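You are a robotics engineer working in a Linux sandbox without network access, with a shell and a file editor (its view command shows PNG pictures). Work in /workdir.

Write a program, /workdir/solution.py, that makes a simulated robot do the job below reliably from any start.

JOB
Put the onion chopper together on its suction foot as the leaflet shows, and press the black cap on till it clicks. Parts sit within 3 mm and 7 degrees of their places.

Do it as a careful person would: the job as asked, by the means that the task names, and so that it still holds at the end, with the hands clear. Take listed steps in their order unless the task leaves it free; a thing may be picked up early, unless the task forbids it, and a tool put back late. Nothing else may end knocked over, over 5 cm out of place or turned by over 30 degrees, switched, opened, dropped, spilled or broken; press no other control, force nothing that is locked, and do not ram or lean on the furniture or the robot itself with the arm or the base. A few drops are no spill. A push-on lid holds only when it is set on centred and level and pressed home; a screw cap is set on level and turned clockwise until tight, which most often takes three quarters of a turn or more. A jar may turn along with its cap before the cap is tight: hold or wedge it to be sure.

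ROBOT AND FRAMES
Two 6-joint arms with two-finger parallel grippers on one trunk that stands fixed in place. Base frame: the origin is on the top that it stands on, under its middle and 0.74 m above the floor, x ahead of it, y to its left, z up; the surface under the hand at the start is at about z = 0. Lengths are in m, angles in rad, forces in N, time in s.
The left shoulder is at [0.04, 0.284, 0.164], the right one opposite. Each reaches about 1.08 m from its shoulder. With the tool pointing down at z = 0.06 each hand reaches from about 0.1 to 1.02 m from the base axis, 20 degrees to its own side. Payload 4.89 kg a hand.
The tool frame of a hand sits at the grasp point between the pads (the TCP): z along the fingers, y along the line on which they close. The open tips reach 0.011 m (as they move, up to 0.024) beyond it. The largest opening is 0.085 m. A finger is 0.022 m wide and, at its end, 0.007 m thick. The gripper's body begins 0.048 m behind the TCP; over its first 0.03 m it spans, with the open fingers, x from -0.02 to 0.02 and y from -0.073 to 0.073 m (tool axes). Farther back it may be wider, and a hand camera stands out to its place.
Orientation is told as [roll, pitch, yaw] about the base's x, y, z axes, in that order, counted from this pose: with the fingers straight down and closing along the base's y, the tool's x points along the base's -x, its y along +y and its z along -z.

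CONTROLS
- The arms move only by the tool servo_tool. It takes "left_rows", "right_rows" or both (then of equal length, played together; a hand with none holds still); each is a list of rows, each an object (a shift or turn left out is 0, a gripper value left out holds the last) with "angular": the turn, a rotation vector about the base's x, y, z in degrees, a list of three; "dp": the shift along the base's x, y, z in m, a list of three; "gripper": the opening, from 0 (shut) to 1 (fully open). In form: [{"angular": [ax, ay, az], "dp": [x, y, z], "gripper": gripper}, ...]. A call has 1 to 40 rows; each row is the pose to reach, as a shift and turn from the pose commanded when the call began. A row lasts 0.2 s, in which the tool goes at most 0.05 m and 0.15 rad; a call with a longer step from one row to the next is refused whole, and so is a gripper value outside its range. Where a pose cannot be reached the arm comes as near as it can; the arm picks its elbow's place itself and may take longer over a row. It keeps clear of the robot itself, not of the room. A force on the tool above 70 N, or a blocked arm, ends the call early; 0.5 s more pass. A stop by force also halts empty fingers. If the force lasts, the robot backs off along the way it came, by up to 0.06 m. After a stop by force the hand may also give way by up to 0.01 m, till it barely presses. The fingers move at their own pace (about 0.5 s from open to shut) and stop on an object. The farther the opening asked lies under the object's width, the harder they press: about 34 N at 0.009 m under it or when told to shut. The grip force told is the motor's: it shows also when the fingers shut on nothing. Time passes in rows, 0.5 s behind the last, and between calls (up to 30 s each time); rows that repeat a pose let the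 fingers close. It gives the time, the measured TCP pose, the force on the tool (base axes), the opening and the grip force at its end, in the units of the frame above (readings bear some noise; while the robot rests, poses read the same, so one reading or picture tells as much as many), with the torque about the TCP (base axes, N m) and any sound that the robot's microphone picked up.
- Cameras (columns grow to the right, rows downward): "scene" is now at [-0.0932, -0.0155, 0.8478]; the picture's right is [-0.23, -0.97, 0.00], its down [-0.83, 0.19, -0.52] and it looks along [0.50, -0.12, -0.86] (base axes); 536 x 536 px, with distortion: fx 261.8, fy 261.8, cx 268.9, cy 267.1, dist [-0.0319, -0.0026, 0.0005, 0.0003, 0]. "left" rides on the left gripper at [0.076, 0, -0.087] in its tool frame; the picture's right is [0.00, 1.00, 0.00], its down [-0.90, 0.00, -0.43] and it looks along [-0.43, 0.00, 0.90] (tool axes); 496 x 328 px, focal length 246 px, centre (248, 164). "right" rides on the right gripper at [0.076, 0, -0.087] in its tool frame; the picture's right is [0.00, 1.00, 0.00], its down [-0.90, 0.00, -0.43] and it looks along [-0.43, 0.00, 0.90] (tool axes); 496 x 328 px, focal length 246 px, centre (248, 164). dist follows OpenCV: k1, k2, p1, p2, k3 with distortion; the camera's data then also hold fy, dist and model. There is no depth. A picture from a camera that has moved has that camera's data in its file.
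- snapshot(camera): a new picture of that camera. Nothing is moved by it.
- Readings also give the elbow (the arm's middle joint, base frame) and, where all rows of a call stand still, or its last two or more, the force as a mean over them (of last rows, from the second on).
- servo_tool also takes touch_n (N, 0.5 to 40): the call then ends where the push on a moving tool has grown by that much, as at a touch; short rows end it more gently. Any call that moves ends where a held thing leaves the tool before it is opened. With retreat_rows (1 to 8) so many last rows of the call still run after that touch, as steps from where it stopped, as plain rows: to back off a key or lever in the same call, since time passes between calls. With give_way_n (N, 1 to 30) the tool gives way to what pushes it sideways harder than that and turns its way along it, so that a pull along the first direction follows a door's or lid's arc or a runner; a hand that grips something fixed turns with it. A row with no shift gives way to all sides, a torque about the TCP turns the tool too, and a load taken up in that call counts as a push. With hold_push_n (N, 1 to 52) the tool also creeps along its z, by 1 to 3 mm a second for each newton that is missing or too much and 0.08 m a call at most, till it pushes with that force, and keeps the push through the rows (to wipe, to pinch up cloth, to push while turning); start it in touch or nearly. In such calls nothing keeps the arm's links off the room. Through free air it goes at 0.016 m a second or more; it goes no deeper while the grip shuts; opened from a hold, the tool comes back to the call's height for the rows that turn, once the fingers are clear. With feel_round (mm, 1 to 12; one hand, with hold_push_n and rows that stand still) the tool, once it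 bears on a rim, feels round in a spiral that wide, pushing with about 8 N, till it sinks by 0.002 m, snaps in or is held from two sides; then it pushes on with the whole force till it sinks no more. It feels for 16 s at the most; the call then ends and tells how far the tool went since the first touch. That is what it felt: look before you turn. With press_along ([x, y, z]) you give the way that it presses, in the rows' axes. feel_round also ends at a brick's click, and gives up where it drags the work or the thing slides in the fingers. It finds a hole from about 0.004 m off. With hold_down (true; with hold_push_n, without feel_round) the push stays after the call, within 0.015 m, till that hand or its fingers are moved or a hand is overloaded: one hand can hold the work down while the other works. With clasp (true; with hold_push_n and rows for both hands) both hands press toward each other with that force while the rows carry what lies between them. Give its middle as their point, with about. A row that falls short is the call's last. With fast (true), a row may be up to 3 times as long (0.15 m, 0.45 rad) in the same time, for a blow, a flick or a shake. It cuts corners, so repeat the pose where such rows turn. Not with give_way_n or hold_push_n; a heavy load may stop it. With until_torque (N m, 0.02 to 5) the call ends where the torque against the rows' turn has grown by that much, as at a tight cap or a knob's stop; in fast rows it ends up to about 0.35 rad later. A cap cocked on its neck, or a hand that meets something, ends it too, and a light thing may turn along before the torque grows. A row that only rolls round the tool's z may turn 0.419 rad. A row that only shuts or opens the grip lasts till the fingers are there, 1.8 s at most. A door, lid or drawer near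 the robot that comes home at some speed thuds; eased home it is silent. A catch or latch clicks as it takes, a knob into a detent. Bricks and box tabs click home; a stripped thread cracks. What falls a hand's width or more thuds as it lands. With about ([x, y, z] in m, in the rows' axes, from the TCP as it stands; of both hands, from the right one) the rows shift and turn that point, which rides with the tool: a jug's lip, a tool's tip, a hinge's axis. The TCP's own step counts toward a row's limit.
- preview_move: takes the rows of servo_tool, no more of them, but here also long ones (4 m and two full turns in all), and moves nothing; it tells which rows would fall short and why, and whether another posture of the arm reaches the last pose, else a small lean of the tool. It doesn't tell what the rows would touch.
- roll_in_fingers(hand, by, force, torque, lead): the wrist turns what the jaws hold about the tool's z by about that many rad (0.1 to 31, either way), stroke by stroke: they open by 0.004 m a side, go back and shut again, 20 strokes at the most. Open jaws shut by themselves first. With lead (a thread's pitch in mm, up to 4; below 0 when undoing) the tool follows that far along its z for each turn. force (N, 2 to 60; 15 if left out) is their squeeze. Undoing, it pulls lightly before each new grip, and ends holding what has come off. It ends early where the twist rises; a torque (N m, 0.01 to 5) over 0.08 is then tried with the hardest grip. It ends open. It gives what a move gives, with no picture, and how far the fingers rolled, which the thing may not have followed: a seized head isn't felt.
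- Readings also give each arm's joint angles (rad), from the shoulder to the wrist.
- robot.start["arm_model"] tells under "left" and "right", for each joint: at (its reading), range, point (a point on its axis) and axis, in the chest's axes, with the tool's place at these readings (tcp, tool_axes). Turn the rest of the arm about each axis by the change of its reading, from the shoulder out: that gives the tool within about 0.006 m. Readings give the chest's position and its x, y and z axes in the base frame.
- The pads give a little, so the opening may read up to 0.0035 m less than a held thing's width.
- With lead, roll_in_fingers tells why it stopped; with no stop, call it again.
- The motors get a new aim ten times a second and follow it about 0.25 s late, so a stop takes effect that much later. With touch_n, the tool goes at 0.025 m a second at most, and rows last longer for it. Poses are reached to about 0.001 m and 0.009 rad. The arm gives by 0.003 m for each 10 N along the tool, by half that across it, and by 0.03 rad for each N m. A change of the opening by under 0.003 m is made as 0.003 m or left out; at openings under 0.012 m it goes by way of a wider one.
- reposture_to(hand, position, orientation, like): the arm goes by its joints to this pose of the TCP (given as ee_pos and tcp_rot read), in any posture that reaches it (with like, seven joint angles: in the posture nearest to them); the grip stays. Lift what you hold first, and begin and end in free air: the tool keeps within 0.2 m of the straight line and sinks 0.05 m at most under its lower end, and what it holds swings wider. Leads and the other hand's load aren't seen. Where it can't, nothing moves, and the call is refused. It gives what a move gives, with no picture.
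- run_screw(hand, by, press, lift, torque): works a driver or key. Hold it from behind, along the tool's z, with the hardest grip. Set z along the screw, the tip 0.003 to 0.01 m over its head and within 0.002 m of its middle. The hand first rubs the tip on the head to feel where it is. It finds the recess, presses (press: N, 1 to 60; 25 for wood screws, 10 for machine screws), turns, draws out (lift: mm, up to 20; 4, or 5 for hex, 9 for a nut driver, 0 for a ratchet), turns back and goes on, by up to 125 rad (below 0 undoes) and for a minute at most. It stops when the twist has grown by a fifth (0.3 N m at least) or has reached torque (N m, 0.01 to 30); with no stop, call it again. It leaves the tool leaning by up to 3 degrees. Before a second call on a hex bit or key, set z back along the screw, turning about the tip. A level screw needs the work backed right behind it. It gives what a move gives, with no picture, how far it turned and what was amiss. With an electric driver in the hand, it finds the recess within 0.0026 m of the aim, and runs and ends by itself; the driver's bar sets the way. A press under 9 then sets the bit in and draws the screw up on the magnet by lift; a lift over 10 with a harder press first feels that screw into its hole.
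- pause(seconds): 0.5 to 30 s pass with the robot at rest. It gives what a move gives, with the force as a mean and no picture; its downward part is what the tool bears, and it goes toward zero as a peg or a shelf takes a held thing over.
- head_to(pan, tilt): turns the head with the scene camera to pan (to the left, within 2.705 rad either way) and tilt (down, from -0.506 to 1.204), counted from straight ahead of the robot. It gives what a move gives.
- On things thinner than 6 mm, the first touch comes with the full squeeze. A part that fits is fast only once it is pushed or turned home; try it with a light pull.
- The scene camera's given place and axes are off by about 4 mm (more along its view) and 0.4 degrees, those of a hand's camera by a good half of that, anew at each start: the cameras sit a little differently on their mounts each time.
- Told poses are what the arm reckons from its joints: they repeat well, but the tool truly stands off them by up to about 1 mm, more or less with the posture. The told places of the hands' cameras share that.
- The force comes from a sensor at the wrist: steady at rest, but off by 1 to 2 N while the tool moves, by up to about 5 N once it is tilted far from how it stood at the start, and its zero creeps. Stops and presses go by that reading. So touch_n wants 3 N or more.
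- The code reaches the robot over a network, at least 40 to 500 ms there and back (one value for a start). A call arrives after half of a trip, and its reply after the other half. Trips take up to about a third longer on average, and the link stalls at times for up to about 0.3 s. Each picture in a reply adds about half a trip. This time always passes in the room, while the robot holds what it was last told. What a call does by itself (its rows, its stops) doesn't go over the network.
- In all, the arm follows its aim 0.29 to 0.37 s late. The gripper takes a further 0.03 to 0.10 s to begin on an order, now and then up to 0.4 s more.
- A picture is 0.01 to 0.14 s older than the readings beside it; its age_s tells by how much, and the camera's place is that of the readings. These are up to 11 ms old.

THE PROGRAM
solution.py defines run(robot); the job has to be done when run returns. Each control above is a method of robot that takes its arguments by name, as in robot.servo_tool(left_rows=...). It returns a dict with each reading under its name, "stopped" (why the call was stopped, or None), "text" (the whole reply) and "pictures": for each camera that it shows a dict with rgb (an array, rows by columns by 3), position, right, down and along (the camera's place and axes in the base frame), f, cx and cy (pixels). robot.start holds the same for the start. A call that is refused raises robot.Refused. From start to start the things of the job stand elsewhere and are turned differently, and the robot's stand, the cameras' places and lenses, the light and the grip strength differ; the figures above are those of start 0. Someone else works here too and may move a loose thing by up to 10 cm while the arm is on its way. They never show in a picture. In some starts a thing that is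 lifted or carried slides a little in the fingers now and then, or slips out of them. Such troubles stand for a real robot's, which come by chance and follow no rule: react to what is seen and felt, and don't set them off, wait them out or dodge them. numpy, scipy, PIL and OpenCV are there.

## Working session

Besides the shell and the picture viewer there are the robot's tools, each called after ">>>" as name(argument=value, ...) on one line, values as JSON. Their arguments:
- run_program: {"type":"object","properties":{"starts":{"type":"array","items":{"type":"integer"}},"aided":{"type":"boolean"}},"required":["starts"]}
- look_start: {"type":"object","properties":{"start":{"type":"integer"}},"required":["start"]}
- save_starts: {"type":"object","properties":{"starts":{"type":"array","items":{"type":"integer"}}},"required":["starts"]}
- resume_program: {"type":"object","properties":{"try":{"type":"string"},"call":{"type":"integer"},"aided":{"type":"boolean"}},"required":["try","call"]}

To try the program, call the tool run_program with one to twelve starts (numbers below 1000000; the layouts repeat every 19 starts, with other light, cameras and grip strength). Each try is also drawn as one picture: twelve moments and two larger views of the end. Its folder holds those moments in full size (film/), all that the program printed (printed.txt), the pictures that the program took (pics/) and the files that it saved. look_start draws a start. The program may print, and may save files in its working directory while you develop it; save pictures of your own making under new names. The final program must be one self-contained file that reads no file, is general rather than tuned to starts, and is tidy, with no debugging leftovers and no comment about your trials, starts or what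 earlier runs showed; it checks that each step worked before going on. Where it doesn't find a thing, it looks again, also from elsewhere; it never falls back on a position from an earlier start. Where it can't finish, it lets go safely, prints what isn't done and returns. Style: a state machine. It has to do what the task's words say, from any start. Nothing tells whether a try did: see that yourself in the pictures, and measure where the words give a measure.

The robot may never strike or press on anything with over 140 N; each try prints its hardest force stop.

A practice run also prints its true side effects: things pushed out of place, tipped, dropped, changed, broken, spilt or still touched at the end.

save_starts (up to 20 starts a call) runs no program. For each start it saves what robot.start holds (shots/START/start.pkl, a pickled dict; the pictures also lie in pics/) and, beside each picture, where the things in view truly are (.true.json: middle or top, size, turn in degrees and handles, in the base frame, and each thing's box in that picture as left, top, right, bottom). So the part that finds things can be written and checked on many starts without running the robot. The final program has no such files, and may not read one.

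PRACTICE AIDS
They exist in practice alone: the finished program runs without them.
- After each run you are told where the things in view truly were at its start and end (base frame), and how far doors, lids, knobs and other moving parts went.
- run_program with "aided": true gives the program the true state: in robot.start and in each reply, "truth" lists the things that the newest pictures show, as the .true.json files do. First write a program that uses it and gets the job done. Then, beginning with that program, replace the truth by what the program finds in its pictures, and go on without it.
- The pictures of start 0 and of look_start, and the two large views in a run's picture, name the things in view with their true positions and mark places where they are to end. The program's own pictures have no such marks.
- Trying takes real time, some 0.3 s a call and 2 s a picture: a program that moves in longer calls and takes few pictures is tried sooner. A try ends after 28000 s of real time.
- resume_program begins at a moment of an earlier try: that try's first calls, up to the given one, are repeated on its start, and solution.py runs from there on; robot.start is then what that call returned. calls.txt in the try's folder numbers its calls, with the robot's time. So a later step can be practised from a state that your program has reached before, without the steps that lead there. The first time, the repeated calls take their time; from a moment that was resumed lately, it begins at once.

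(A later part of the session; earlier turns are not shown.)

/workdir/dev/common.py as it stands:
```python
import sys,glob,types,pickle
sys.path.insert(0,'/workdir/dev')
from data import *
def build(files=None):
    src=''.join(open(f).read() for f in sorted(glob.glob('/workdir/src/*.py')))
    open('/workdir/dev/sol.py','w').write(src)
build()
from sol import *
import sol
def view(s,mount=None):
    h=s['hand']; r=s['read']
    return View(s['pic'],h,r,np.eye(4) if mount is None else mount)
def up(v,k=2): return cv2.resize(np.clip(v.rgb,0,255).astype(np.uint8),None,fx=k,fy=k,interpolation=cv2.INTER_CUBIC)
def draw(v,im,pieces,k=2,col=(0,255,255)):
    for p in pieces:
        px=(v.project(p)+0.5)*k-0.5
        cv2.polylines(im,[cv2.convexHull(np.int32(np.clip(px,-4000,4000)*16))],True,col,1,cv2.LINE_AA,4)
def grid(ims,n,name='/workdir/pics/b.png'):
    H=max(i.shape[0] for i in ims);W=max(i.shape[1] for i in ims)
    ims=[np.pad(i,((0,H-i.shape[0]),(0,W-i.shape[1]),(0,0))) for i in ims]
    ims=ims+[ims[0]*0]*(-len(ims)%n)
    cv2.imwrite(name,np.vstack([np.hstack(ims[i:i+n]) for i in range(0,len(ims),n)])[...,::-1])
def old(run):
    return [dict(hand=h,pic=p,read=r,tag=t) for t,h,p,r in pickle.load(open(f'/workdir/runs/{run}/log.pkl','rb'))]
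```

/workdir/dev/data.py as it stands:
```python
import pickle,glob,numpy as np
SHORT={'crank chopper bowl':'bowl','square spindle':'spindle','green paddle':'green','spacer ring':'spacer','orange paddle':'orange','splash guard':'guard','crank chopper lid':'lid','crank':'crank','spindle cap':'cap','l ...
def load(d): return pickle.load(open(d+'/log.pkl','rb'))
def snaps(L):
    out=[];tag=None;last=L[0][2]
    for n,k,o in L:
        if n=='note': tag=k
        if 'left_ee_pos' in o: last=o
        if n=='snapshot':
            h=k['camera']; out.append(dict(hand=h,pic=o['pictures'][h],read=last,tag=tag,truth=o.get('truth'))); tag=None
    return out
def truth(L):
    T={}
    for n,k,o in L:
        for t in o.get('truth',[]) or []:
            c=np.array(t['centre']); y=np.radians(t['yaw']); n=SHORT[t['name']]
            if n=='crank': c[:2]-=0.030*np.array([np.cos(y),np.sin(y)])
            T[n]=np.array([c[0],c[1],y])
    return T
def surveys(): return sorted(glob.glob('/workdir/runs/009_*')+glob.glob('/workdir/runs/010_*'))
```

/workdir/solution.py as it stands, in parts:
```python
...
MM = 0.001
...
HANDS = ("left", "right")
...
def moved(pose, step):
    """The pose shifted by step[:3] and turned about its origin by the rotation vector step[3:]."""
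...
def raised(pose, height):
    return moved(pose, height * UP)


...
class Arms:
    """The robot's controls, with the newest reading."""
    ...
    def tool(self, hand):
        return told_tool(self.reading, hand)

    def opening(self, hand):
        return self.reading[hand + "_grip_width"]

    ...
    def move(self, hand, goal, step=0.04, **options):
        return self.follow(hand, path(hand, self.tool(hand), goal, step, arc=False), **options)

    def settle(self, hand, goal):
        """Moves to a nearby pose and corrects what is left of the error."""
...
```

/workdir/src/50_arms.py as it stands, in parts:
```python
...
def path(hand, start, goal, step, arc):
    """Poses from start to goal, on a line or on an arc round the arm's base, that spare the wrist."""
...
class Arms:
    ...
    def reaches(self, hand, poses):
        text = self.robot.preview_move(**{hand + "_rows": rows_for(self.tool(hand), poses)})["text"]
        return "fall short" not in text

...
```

View /workdir/runs/012_start7/film.png

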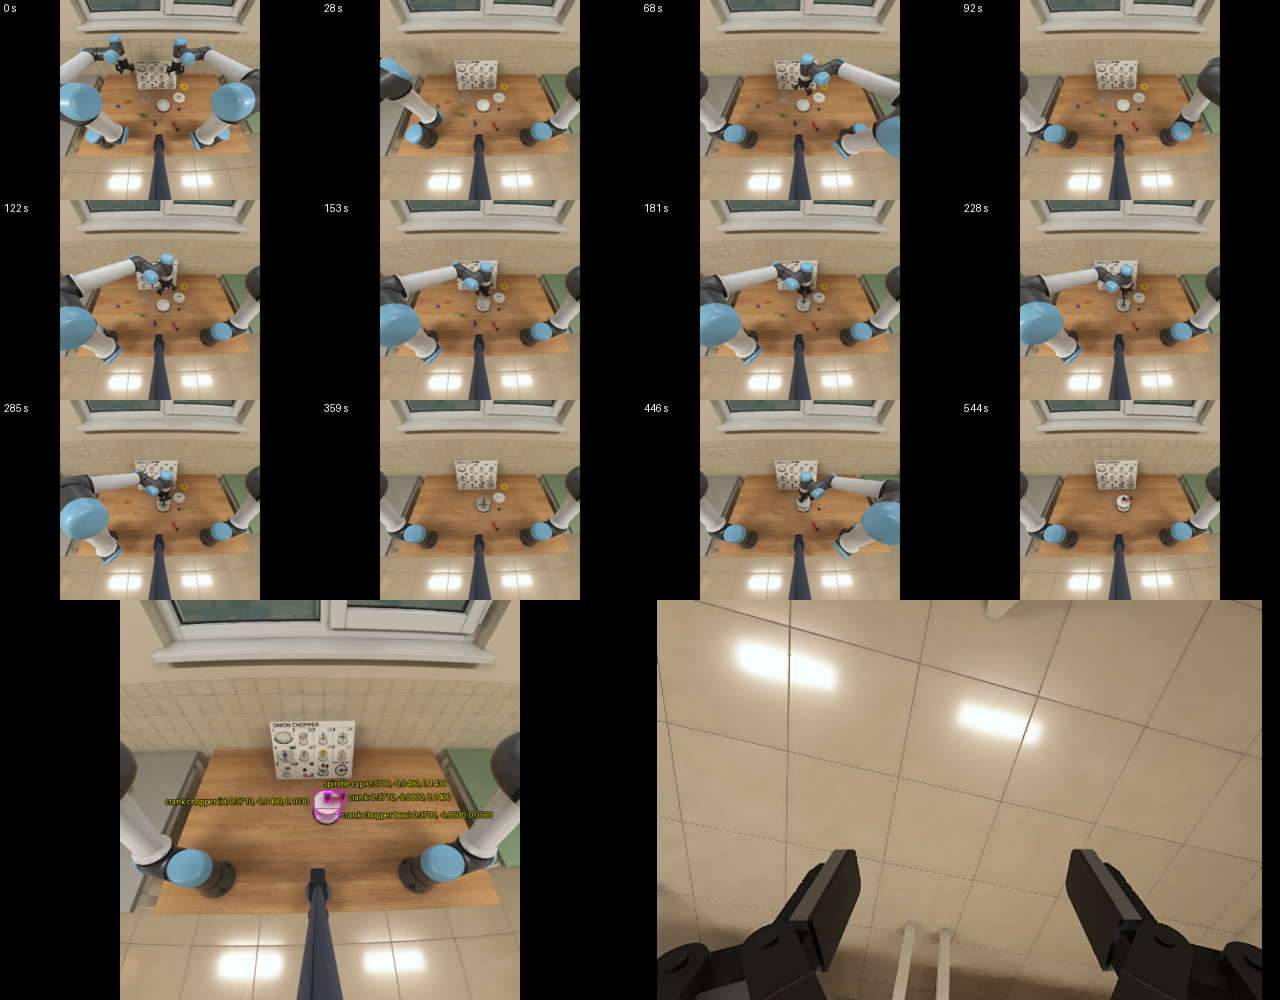

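```bash
cd /workdir; cat >> dev/data.py <<'EOF'
def calls(L): return [e for e in L if e[0]!='note']
def snap_at(L,i):
    C=calls(L); n,k,o=C[i]; assert n=='snapshot',n
    last=[e[2] for e in C[:i] if 'left_ee_pos' in e[2]][-1]
    return dict(hand=k['camera'],pic=o['pictures'][k['camera']],read=last,truth={SHORT[t['name']]:t for t in o.get('truth') or []})
EOF
cat > dev/show.py <<'EOF'
import sys; sys.path.insert(0,'/workdir/dev')
from common import *
import glob
d=glob.glob('/workdir/runs/'+sys.argv[1])[0]; ims=[]
for a in sys.argv[2:]:
    f=glob.glob(f'{d}/pics/{int(a):03d}_*.png')[0]; im=cv2.imread(f)[...,::-1].copy()
    k=1.25 if len(sys.argv)>6 else 1.8
    im=cv2.resize(im,None,fx=k,fy=k,interpolation=cv2.INTER_CUBIC); cv2.putText(im,a,(5,22),0,0.8,(255,255,0),2); ims.append(im)
grid(ims,3 if len(ims)>4 else 2)
EOF
python3 dev/show.py 012_start5 118 124 131 140 259 270; python3 - <<'EOF'
import sys; sys.path.insert(0,'/workdir/dev')
from data import *
L=load('/workdir/runs/012_start5'); C=calls(L)
for i,(n,k,o) in enumerate(C):
    if i in (118,124,129,131,136,140): print(i,n,[(t['centre'],t['yaw'],t['tilt']) for t in o.get('truth',[]) if t['name'] in('green paddle','square spindle')])
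    if i>=259: print(i,n,o.get('left_ee_pos'),o.get('left_grip_width'),o.get('t'),[(t['centre'],t['yaw'],t['tilt']) for t in o.get('truth',[]) if t['name'] in('crank',)])
print(C[-1][2]['text'][-300:], C[-1][2].keys())
print(C[135][2]['text'][:200]); print([ (i,c[2]['text'].split('heard')[1]) for i,c in enumerate(C) if 'heard' in c[2].get('text','')])
EOF
```

```text
118 snapshot [([0.371, -0.049, 0.082], 90.0, 0), ([0.157, 0.008, 0.01], 170.0, 0)]
124 snapshot [([0.371, -0.049, 0.082], 90.0, 0), ([0.157, 0.008, 0.01], 170.0, 0)]
129 snapshot [([0.371, -0.049, 0.082], 90.0, 0), ([0.157, 0.008, 0.01], 170.0, 0)]
131 snapshot [([0.371, -0.049, 0.082], 90.0, 0), ([0.369, -0.051, 0.171], 126.0, 0)]
136 snapshot [([0.371, -0.049, 0.082], 90.0, 0), ([0.37, -0.051, 0.145], 126.0, 0)]
140 snapshot [([0.371, -0.049, 0.082], 90.0, 0), ([0.369, -0.052, 0.143], 125.0, 12)]
259 snapshot None None None [([0.247, -0.367, 0.022], 61.0, 0)]
260 servo_tool [0.2341, -0.3849, 0.1192] 0.0551 488.1 [([0.247, -0.367, 0.022], 61.0, 0)]
261 servo_tool [0.2338, -0.3882, 0.0889] 0.0551 489.9 [([0.247, -0.367, 0.022], 61.0, 0)]
262 servo_tool [0.2331, -0.3864, 0.0899] 0.0551 491.1 [([0.247, -0.367, 0.022], 61.0, 0)]
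263 servo_tool [0.2332, -0.3879, 0.0889] 0.0551 492.2 [([0.247, -0.367, 0.022], 61.0, 0)]
264 servo_tool [0.2341, -0.3879, 0.029] 0.0551 496.2 [([0.247, -0.367, 0.022], 61.0, 0)]
265 snapshot None None None [([0.247, -0.367, 0.022], 61.0, 0)]
266 servo_tool [0.2332, -0.3875, 0.0291] 0.0551 497.6 [([0.247, -0.367, 0.022], 61.0, 0)]
267 servo_tool [0.2333, -0.3876, 0.029] 0.0551 498.8 [([0.247, -0.367, 0.022], 61.0, 0)]
268 servo_tool [0.2333, -0.3876, 0.0291] 0.0551 500.0 [([0.247, -0.367, 0.022], 61.0, 0)]
269 servo_tool [0.2333, -0.3869, 0.0303] 0.0287 501.6 [([0.246, -0.367, 0.022], 59.0, 0)]
270 snapshot None None None [([0.246, -0.367, 0.022], 59.0, 0)]
271 servo_tool [0.3236, -0.2323, 0.1894] 0.0 505.6 [([0.24, -0.297, 0.023], -4.0, 1)]
llow a turn about the tool's z of: [3.665, -2.269]
chest position: [-0.0, 0.0001, 0.164]
chest axes: [[1.0, 0.0, 0.0], [0.0, 1.0, 0.0], [0.0, 0.0, 1.0]]
head pan, tilt: [-0.188, 0.993]
heard: thud
stopped in row 16 (left hand): the held thing left the tool; the commanded pose is now the measured one dict_keys(['stopped', 'text', 't', 'left_ee_pos', 'left_tcp_rot', 'left_contact_force', 'left_ft_torque', 'left_grip_width', 'left_gripper_force', 'left_joint angles', 'left_elbow', 'right_ee_pos', 'right_tcp_rot', 'right_contact_force', 'right_ft_torque', 'right_grip_width', 'right_gripper_force', 'right_joint angles', 'right_elbow', "left joints allow a turn about the tool's z of", 'chest position', 'chest axes', 'head pan, tilt', 'heard', 'stopped in row 16 (left hand)', 'truth', 'pictures'])
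t: 263.0
left_ee_pos: [0.3696, -0.0543, 0.1681]
left_tcp_rot: [-0.003, 0.3, -1.567]
left_contact_force: [0.1, 0.1, 0.5]
left_ft_torque: [-0.01, 0.02, 0.03]
left_grip_width: 0.0284
left_gripper_force: 
[(177, ': thud'), (271, ': thud\nstopped in row 16 (left hand): the held thing left the tool; the commanded pose is now the measured one')]Traceback (most recent call last):
  File "/workdir/dev/show.py", line 6, in <module>
    f=glob.glob(f'{d}/pics/{int(a):03d}_*.png')[0]; im=cv2.imread(f)[...,::-1].copy()
      ~~~~~~~~~~~~~~~~~~~~~~~~~~~~~~~~~~~~~~~~~^^^
IndexError: list index out of range
```

View /workdir/pics/b.png

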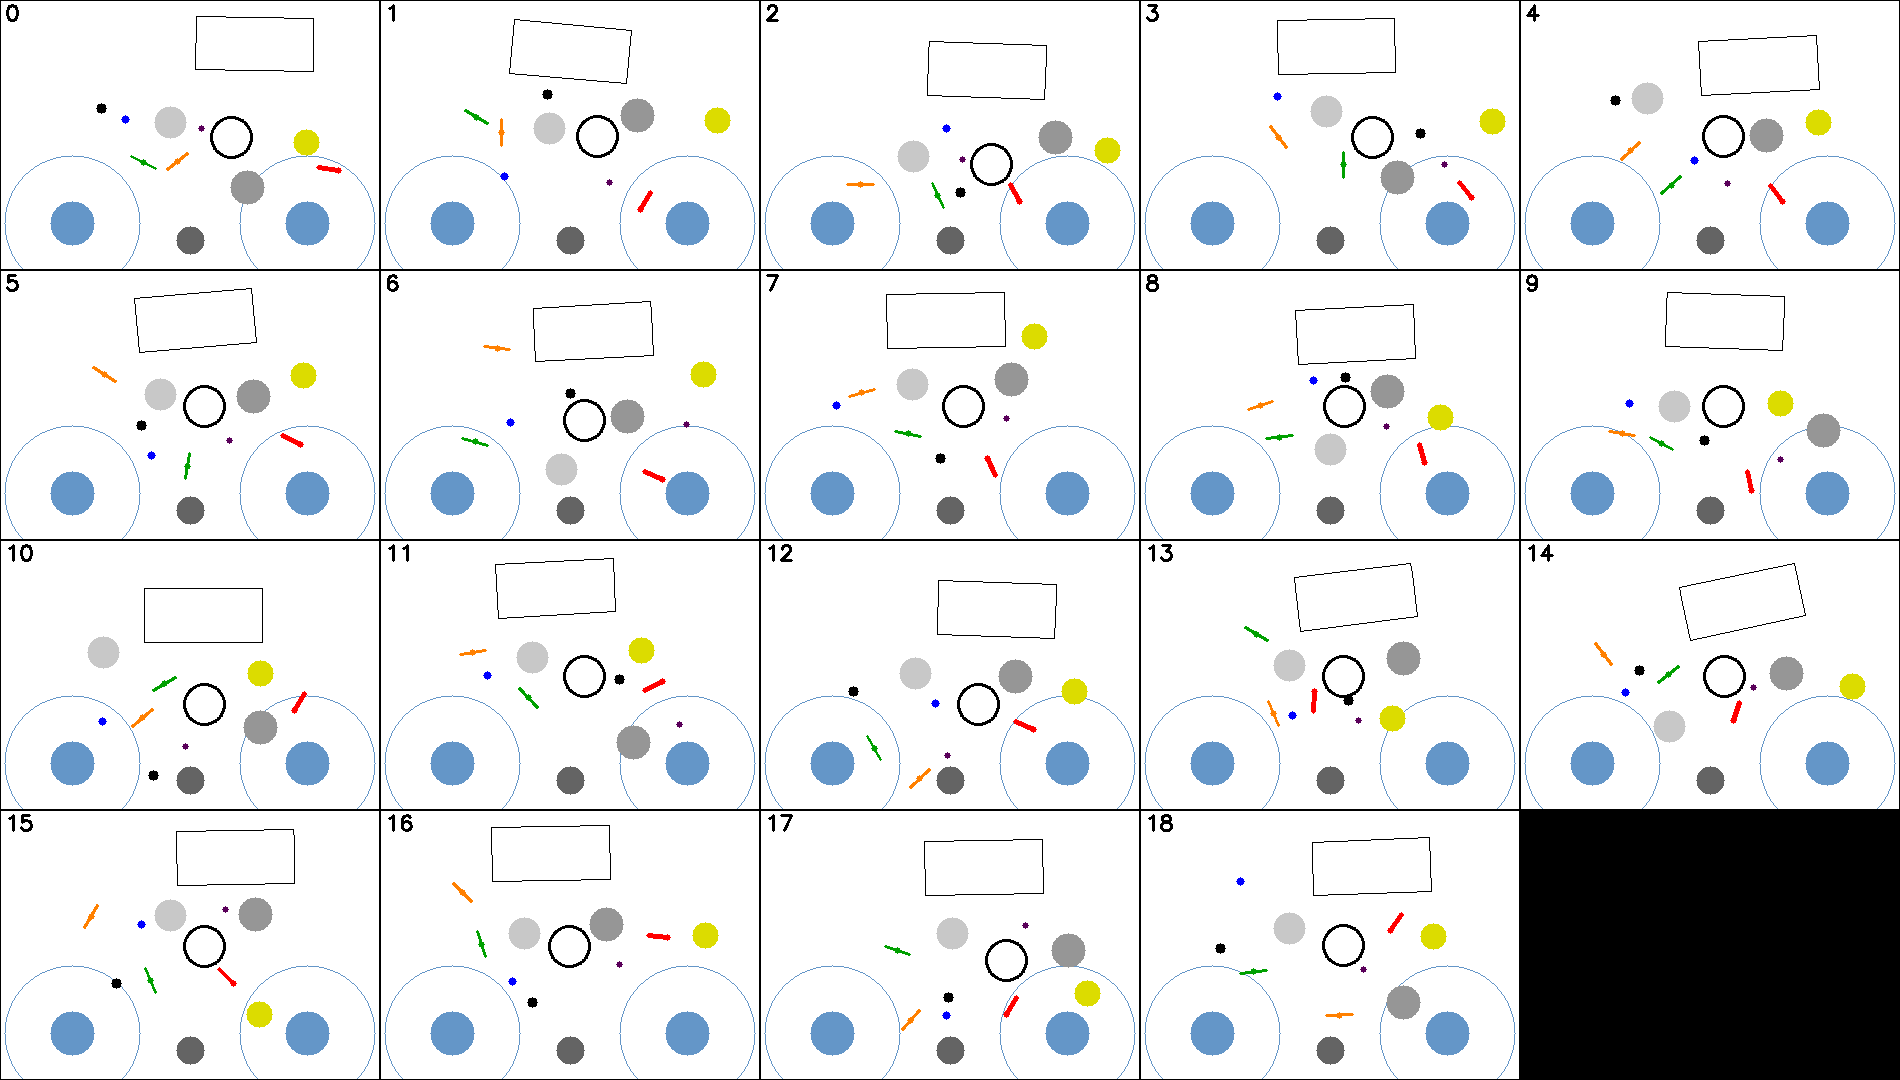

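```bash
cd /workdir; cat > dev/show.py <<'EOF'
import sys; sys.path.insert(0,'/workdir/dev')
from common import *
import glob
d=glob.glob('/workdir/runs/'+sys.argv[1])[0]; ims=[]; L=load(d)
for a in sys.argv[2:]:
    im=snap_at(L,int(a))['pic']['rgb'].copy()
    k=1.1 if len(sys.argv)>6 else 1.5
    im=cv2.resize(im,None,fx=k,fy=k,interpolation=cv2.INTER_CUBIC); cv2.putText(im,a,(5,22),0,0.8,(255,255,0),2); ims.append(im)
grid(ims,3 if len(ims)>4 else 2)
EOF
python3 dev/show.py 012_start5 118 124 131 140 259 270; head -5 runs/012_start5/calls.txt | cut -c1-200
```

```text
1 5.0 s servo_tool
2 10.0 s servo_tool
3 12.2 s servo_tool
4 15.3 s servo_tool
5 15.4 s snapshot
```

View /workdir/pics/b.png

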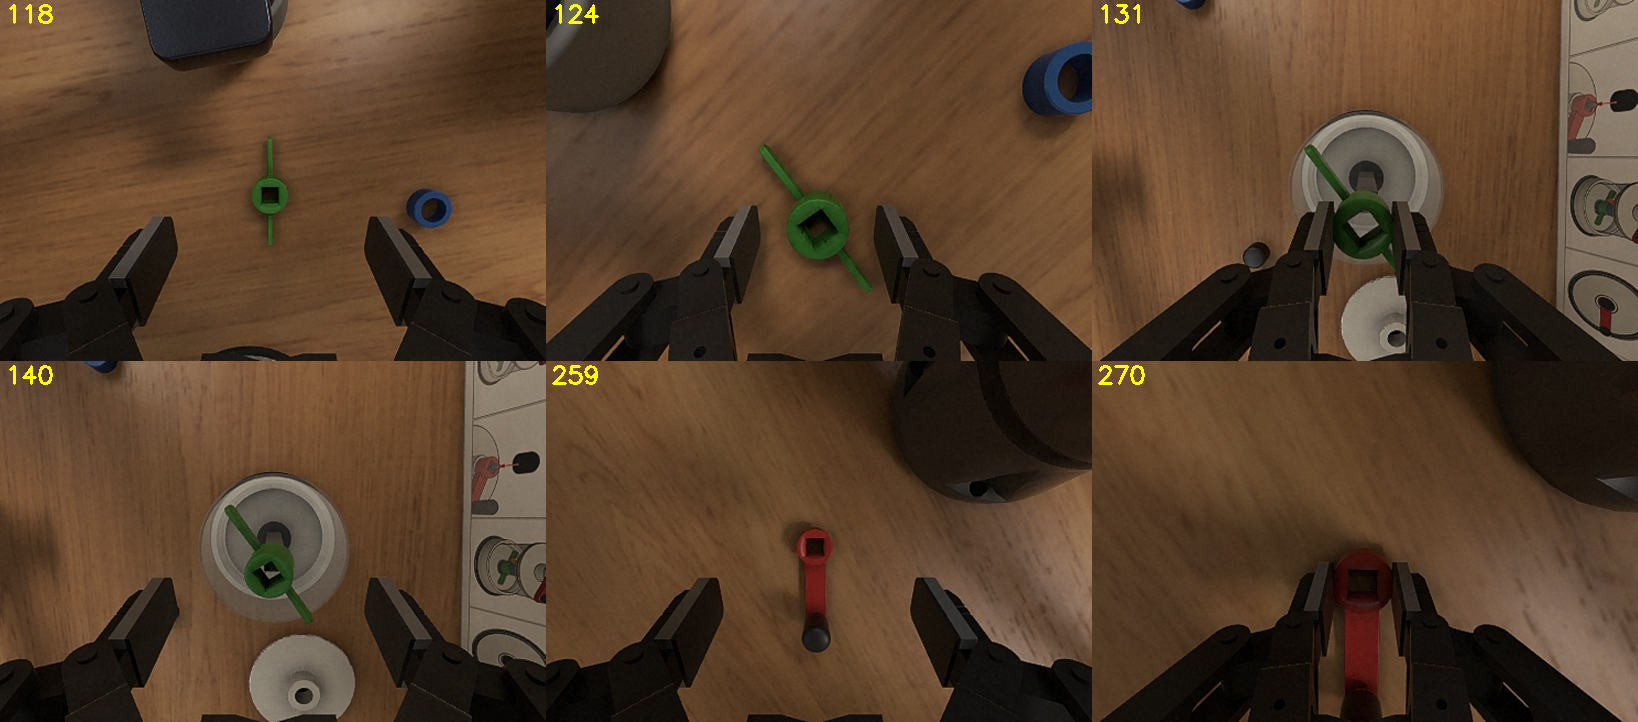

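```bash
cd /workdir; cat > dev/x1.py <<'EOF'

def run(robot):
    arms = Arms(robot)
    hand = [h for h in HANDS if arms.opening(h) < 0.06][0]
    T = lambda: {t['name']: t for t in robot.snapshot(camera=hand)['truth']}
    t = T()
    name = max((n for n in t if n != 'leaflet'), key=lambda n: t[n]['foot_top_z'][0])
    base = 'square spindle' if name not in ('square spindle', 'crank chopper bowl') else 'crank chopper bowl'
    print(name, t[name]['centre'], t[name]['yaw'], t.get(base))
    home = arms.tool(hand); under = t[name]['foot_top_z'][0]
    top = {'square spindle': 0.066, 'crank chopper bowl': 0.032}.get(name, 0.141)
    low = {'square spindle': 0.045, 'crank chopper bowl': 0.014, 'crank': 0.116}.get(name, 0.118)
    if name == 'spindle cap': top, low = 0.148, 0.134
    trials = [(0,0,0)] + [(s*d*a, s*d*(1-a), 0) for d in (1.5,3) for a in (0,1) for s in (1,-1)]
    if 'paddle' in name or name == 'crank': trials += [(0,0,y) for y in (4,-4,8,-8,14,-14)]
    for dx, dy, dyaw in trials:
        p = moved(home, [dx*MM, dy*MM, top-under, 0, 0, np.radians(dyaw)])
        arms.settle(hand, p); out = []
        for f in (5, 12):
            ok = arms.move(hand, raised(p, low-top), step=0.002, touch_n=f)
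            out.append((round((arms.tool(hand)[2,3]-home[2,3]+under)*1000, 1), arms.reading[hand+'_contact_force']))
            if ok: break
        print(dx, dy, dyaw, out)
        now = arms.tool(hand); arms.move(hand, raised(now, p[2,3]+0.004-now[2,3]), step=0.005)
    arms.settle(hand, home); t = T(); print(t[name]['centre'], t[name]['yaw'], t[name]['tilt'], t.get(base))
EOF
cat src/[1-5]*.py dev/x1.py > solution.py
```

```text
(no output)
```

>>> resume_program(try="012_start7", call=164, aided=true)

```text
start 7: the program ran to its end; ended at 462 s after 80 calls; force stops 0; side effects: chop high is still touched; picture: runs/013_start7/film.png
truly, at the start (base frame, m): crank chopper bowl middle [0.448, 0.134, 0.04], turned -143.0 degrees; square spindle middle [0.183, 0.033, 0.062], turned -163.0 degrees; green paddle middle [0.272, 0.15, 0.01], turned -102.0 degrees; spacer ring middle [0.372, 0.405, 0.007], turned -87.0 degrees; orange paddle middle [0.419, 0.315, 0.01], turned 105.0 degrees; splash guard middle [0.619, -0.302, 0.007], turned 18.0 degrees; crank chopper lid middle [0.465, -0.219, 0.015], turned 79.0 degrees; crank middle [0.158, -0.145, 0.022], turned -155.0 degrees; spindle cap middle [0.328, -0.202, 0.008], turned -87.0 degrees; leaflet middle [0.678, 0.014, 0.133], turned -89.0 degrees
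truly, at the end (base frame, m): crank chopper bowl middle [0.369, -0.05, 0.056], turned -164.0 degrees; square spindle middle [0.369, -0.05, 0.082], turned -89.0 degrees; green paddle middle [0.369, -0.051, 0.036], turned -89.0 degrees; spacer ring middle [0.369, -0.05, 0.053], turned -127.0 degrees; orange paddle middle [0.369, -0.051, 0.171], turned -180.0 degrees; splash guard middle [0.619, -0.302, 0.007], turned 18.0 degrees; crank chopper lid middle [0.465, -0.219, 0.015], turned 79.0 degrees; crank middle [0.158, -0.145, 0.022], turned -155.0 degrees; spindle cap middle [0.328, -0.202, 0.008], turned -87.0 degrees; leaflet middle [0.678, 0.014, 0.133], turned -89.0 degrees
orange paddle [0.369, -0.051, 0.171] -180.0 {'name': 'square spindle', 'centre': [0.37, -0.051, 0.082], 'size': [0.036, 0.036, 0.124], 'yaw': -90.0, 'tilt': 0, 'foot_top_z': [0.02, 0.144]}
0 0 0 [(np.float64(117.7), [-0.7, 0.4, 0.9])]
0.0 1.5 0 [(np.float64(117.6), [-1.0, 0.2, 0.7])]
-0.0 -1.5 0 [(np.float64(118.3), [-1.5, 0.2, 0.3])]
1.5 0.0 0 [(np.float64(117.8), [-0.9, 1.6, 0.7])]
-1.5 -0.0 0 [(np.float64(117.9), [-0.3, 0.3, 1.0])]
0 3 0 [(np.float64(117.9), [-1.5, 0.2, 0.3])]
0 -3 0 [(np.float64(132.4), [-1.2, 0.8, 0.4]), (np.float64(118.2), [-1.1, 0.8, 0.3])]
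3 0 0 [(np.float64(118.6), [-1.5, 0.4, 0.9])]
-3 0 0 [(np.float64(132.4), [-1.2, 0.4, 0.2]), (np.float64(118.2), [-0.4, 1.0, 0.8])]
0 0 4 [(np.float64(118.0), [-0.9, 0.3, 0.4])]
0 0 -4 [(np.float64(131.2), [-1.3, 1.2, 1.4]), (np.float64(130.8), [-1.2, 1.6, 1.8])]
0 0 8 [(np.float64(130.9), [-1.8, 0.8, 1.0]), (np.float64(130.5), [-1.3, 1.7, 1.8])]
0 0 -8 [(np.float64(131.5), [-1.3, 1.4, 0.8]), (np.float64(131.3), [-1.6, 1.5, 2.0])]
0 0 14 [(np.float64(131.9), [-1.2, 0.9, 0.7]), (np.float64(131.4), [-1.3, 1.0, 1.8])]
0 0 -14 [(np.float64(131.8), [-1.2, 1.3, 1.4]), (np.float64(131.7), [-1.1, 1.4, 2.1])]
[0.369, -0.051, 0.171] -180.0 0 {'name': 'square spindle', 'centre': [0.369, -0.05, 0.082], 'size': [0.036, 0.036, 0.124], 'yaw': -89.0, 'tilt': 0, 'foot_top_z': [0.02, 0.144]}
```

>>> resume_program(try="012_start7", call=197, aided=true)

```text
start 7: the program ran to its end; ended at 484 s after 51 calls; force stops 0; side effects: chop guard is still touched; picture: runs/014_start7/film.png
truly, at the start (base frame, m): crank chopper bowl middle [0.448, 0.134, 0.04], turned -143.0 degrees; square spindle middle [0.183, 0.033, 0.062], turned -163.0 degrees; green paddle middle [0.272, 0.15, 0.01], turned -102.0 degrees; spacer ring middle [0.372, 0.405, 0.007], turned -87.0 degrees; orange paddle middle [0.419, 0.315, 0.01], turned 105.0 degrees; splash guard middle [0.619, -0.302, 0.007], turned 18.0 degrees; crank chopper lid middle [0.465, -0.219, 0.015], turned 79.0 degrees; crank middle [0.158, -0.145, 0.022], turned -155.0 degrees; spindle cap middle [0.328, -0.202, 0.008], turned -87.0 degrees; leaflet middle [0.678, 0.014, 0.133], turned -89.0 degrees
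truly, at the end (base frame, m): crank chopper bowl middle [0.369, -0.051, 0.056], turned -165.0 degrees; square spindle middle [0.369, -0.051, 0.082], turned -82.0 degrees; green paddle middle [0.369, -0.051, 0.036], turned -82.0 degrees; spacer ring middle [0.37, -0.051, 0.053], turned -120.0 degrees; orange paddle middle [0.369, -0.051, 0.07], turned -172.0 degrees; splash guard middle [0.37, -0.049, 0.168], turned 84.0 degrees; crank chopper lid middle [0.465, -0.219, 0.015], turned 79.0 degrees; crank middle [0.158, -0.145, 0.022], turned -155.0 degrees; spindle cap middle [0.328, -0.202, 0.008], turned -87.0 degrees; leaflet middle [0.678, 0.014, 0.133], turned -89.0 degrees
splash guard [0.37, -0.049, 0.167] 85.0 {'name': 'square spindle', 'centre': [0.37, -0.051, 0.082], 'size': [0.036, 0.036, 0.124], 'yaw': -90.0, 'tilt': 0, 'foot_top_z': [0.02, 0.144]}
0 0 0 [(np.float64(130.4), [0.1, 0.0, -0.3]), (np.float64(118.6), [-0.1, 0.0, -0.1])]
0.0 1.5 0 [(np.float64(131.1), [0.3, -0.4, 0.5]), (np.float64(118.4), [-0.2, -0.3, 0.6])]
-0.0 -1.5 0 [(np.float64(118.1), [0.4, -0.1, -0.1])]
1.5 0.0 0 [(np.float64(117.4), [0.2, 0.0, 0.5])]
-1.5 -0.0 0 [(np.float64(118.3), [0.3, 0.2, 0.3])]
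0 3 0 [(np.float64(132.8), [0.0, -0.1, 0.3]), (np.float64(119.6), [0.6, -1.0, 3.5])]
0 -3 0 [(np.float64(119.2), [0.3, 0.5, 2.8])]
3 0 0 [(np.float64(117.8), [-0.2, 0.0, 1.4])]
-3 0 0 [(np.float64(119.2), [1.2, -0.2, 3.5])]
[0.37, -0.049, 0.168] 84.0 10 {'name': 'square spindle', 'centre': [0.369, -0.051, 0.082], 'size': [0.036, 0.036, 0.124], 'yaw': -82.0, 'tilt': 0, 'foot_top_z': [0.02, 0.144]}
```

```bash
cd /workdir; python3 - <<'EOF'
import sys; sys.path.insert(0,'/workdir/dev')
from data import *
L=load('/workdir/runs/012_start5'); C=calls(L)
for i,(n,k,o) in enumerate(C):
    if n=='preview_move' and (97<i<114 or 243<i<253): 
        h=list(k)[0]; print(i,h,len(k[h]),np.round(k[h][-1]['dp'],3),o['text'][:330].replace('\n',' '))
EOF
```

```text
101 right_rows 20 [ 0.424  0.654 -0.329] right hand would fall short: row 9, 10, 11, 12, 13, 14, 15, 16, 17, 18, 19, 20 (row 9: joint 6 at its end (1 is at the shoulder); short by 0.039 m and 2.007 rad; another posture of the arm reaches the last pose)
102 left_rows 21 [ 0.425 -0.632 -0.328] left hand would fall short: row 9, 10, 11, 12, 13, 14, 15, 16, 17, 18, 19, 20, 21 (row 9: joint 6 at its end (1 is at the shoulder); short by 0.035 m and 1.902 rad; another posture of the arm reaches the last pose)
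103 right_rows 20 [ 0.424  0.654 -0.329] right hand would fall short: row 9, 10, 11, 12, 13, 14, 15, 16, 17, 18, 19, 20 (row 9: joint 6 at its end (1 is at the shoulder); short by 0.039 m and 2.007 rad; another posture of the arm reaches the last pose)
104 left_rows 21 [ 0.425 -0.632 -0.328] left hand would fall short: row 9, 10, 11, 12, 13, 14, 15, 16, 17, 18, 19, 20, 21 (row 9: joint 6 at its end (1 is at the shoulder); short by 0.035 m and 1.902 rad; another posture of the arm reaches the last pose)
105 right_rows 20 [ 0.422  0.654 -0.327] right hand would fall short: row 9, 10, 11, 12, 13, 14, 15, 16, 17, 18, 19, 20 (row 9: joint 6 at its end (1 is at the shoulder); short by 0.039 m and 2.025 rad; another posture of the arm reaches the last pose)
106 right_rows 20 [ 0.427  0.653 -0.327] right hand would fall short: row 9, 10, 11, 12, 13, 14, 15, 16, 17, 18, 19, 20 (row 9: joint 6 at its end (1 is at the shoulder); short by 0.04 m and 1.972 rad; another posture of the arm reaches the last pose)
107 left_rows 21 [ 0.422 -0.632 -0.327] left hand would fall short: row 9, 10, 11, 12, 13, 14, 15, 16, 17, 18, 19, 20, 21 (row 9: joint 6 at its end (1 is at the shoulder); short by 0.035 m and 1.902 rad; another posture of the arm reaches the last pose)
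108 left_rows 21 [ 0.427 -0.633 -0.327] left hand would fall short: row 9, 10, 11, 12, 13, 14, 15, 16, 17, 18, 19, 20, 21 (row 9: joint 6 at its end (1 is at the shoulder); short by 0.034 m and 1.868 rad; another posture of the arm reaches the last pose)
109 right_rows 20 [ 0.422  0.654 -0.327] right hand would fall short: row 9, 10, 11, 12, 13, 14, 15, 16, 17, 18, 19, 20 (row 9: joint 6 at its end (1 is at the shoulder); short by 0.039 m and 2.025 rad; another posture of the arm reaches the last pose)
110 right_rows 20 [ 0.427  0.653 -0.327] right hand would fall short: row 9, 10, 11, 12, 13, 14, 15, 16, 17, 18, 19, 20 (row 9: joint 6 at its end (1 is at the shoulder); short by 0.04 m and 1.972 rad; another posture of the arm reaches the last pose)
111 left_rows 21 [ 0.422 -0.632 -0.327] left hand would fall short: row 9, 10, 11, 12, 13, 14, 15, 16, 17, 18, 19, 20, 21 (row 9: joint 6 at its end (1 is at the shoulder); short by 0.035 m and 1.902 rad; another posture of the arm reaches the last pose)
112 left_rows 21 [ 0.427 -0.633 -0.327] left hand would fall short: row 9, 10, 11, 12, 13, 14, 15, 16, 17, 18, 19, 20, 21 (row 9: joint 6 at its end (1 is at the shoulder); short by 0.034 m and 1.868 rad; another posture of the arm reaches the last pose)
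113 left_rows 20 [ 0.43  -0.633 -0.327] every row is in reach
247 left_rows 33 [ 0.503 -1.032 -0.333] left hand would fall short: row 18, 19, 20, 21, 22, 23, 24, 25, 26, 27, 28, 29, 30, 31, 32, 33 (row 18: joint 6 at its end (1 is at the shoulder); short by 0.042 m and 2.618 rad; another posture of the arm reaches the last pose)
248 left_rows 33 [ 0.503 -1.032 -0.333] left hand would fall short: row 18, 19, 20, 21, 22, 23, 24, 25, 26, 27, 28, 29, 30, 31, 32, 33 (row 18: joint 6 at its end (1 is at the shoulder); short by 0.042 m and 2.618 rad; another posture of the arm reaches the last pose)
249 left_rows 33 [ 0.505 -1.03  -0.332] left hand would fall short: row 18, 19, 20, 21, 22, 23, 24, 25, 26, 27, 28, 29, 30, 31, 32, 33 (row 18: joint 6 at its end (1 is at the shoulder); short by 0.042 m and 2.601 rad; another posture of the arm reaches the last pose)
250 left_rows 33 [ 0.505 -1.03  -0.332] left hand would fall short: row 18, 19, 20, 21, 22, 23, 24, 25, 26, 27, 28, 29, 30, 31, 32, 33 (row 18: joint 6 at its end (1 is at the shoulder); short by 0.042 m and 2.601 rad; another posture of the arm reaches the last pose)
251 left_rows 33 [ 0.506 -1.028 -0.331] left hand would fall short: row 18, 19, 20, 21, 22, 23, 24, 25, 26, 27, 28, 29, 30, 31, 32, 33 (row 18: joint 6 at its end (1 is at the shoulder); short by 0.042 m and 2.583 rad; another posture of the arm reaches the last pose)
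252 left_rows 33 [ 0.506 -1.028 -0.331] every row is in reach
```

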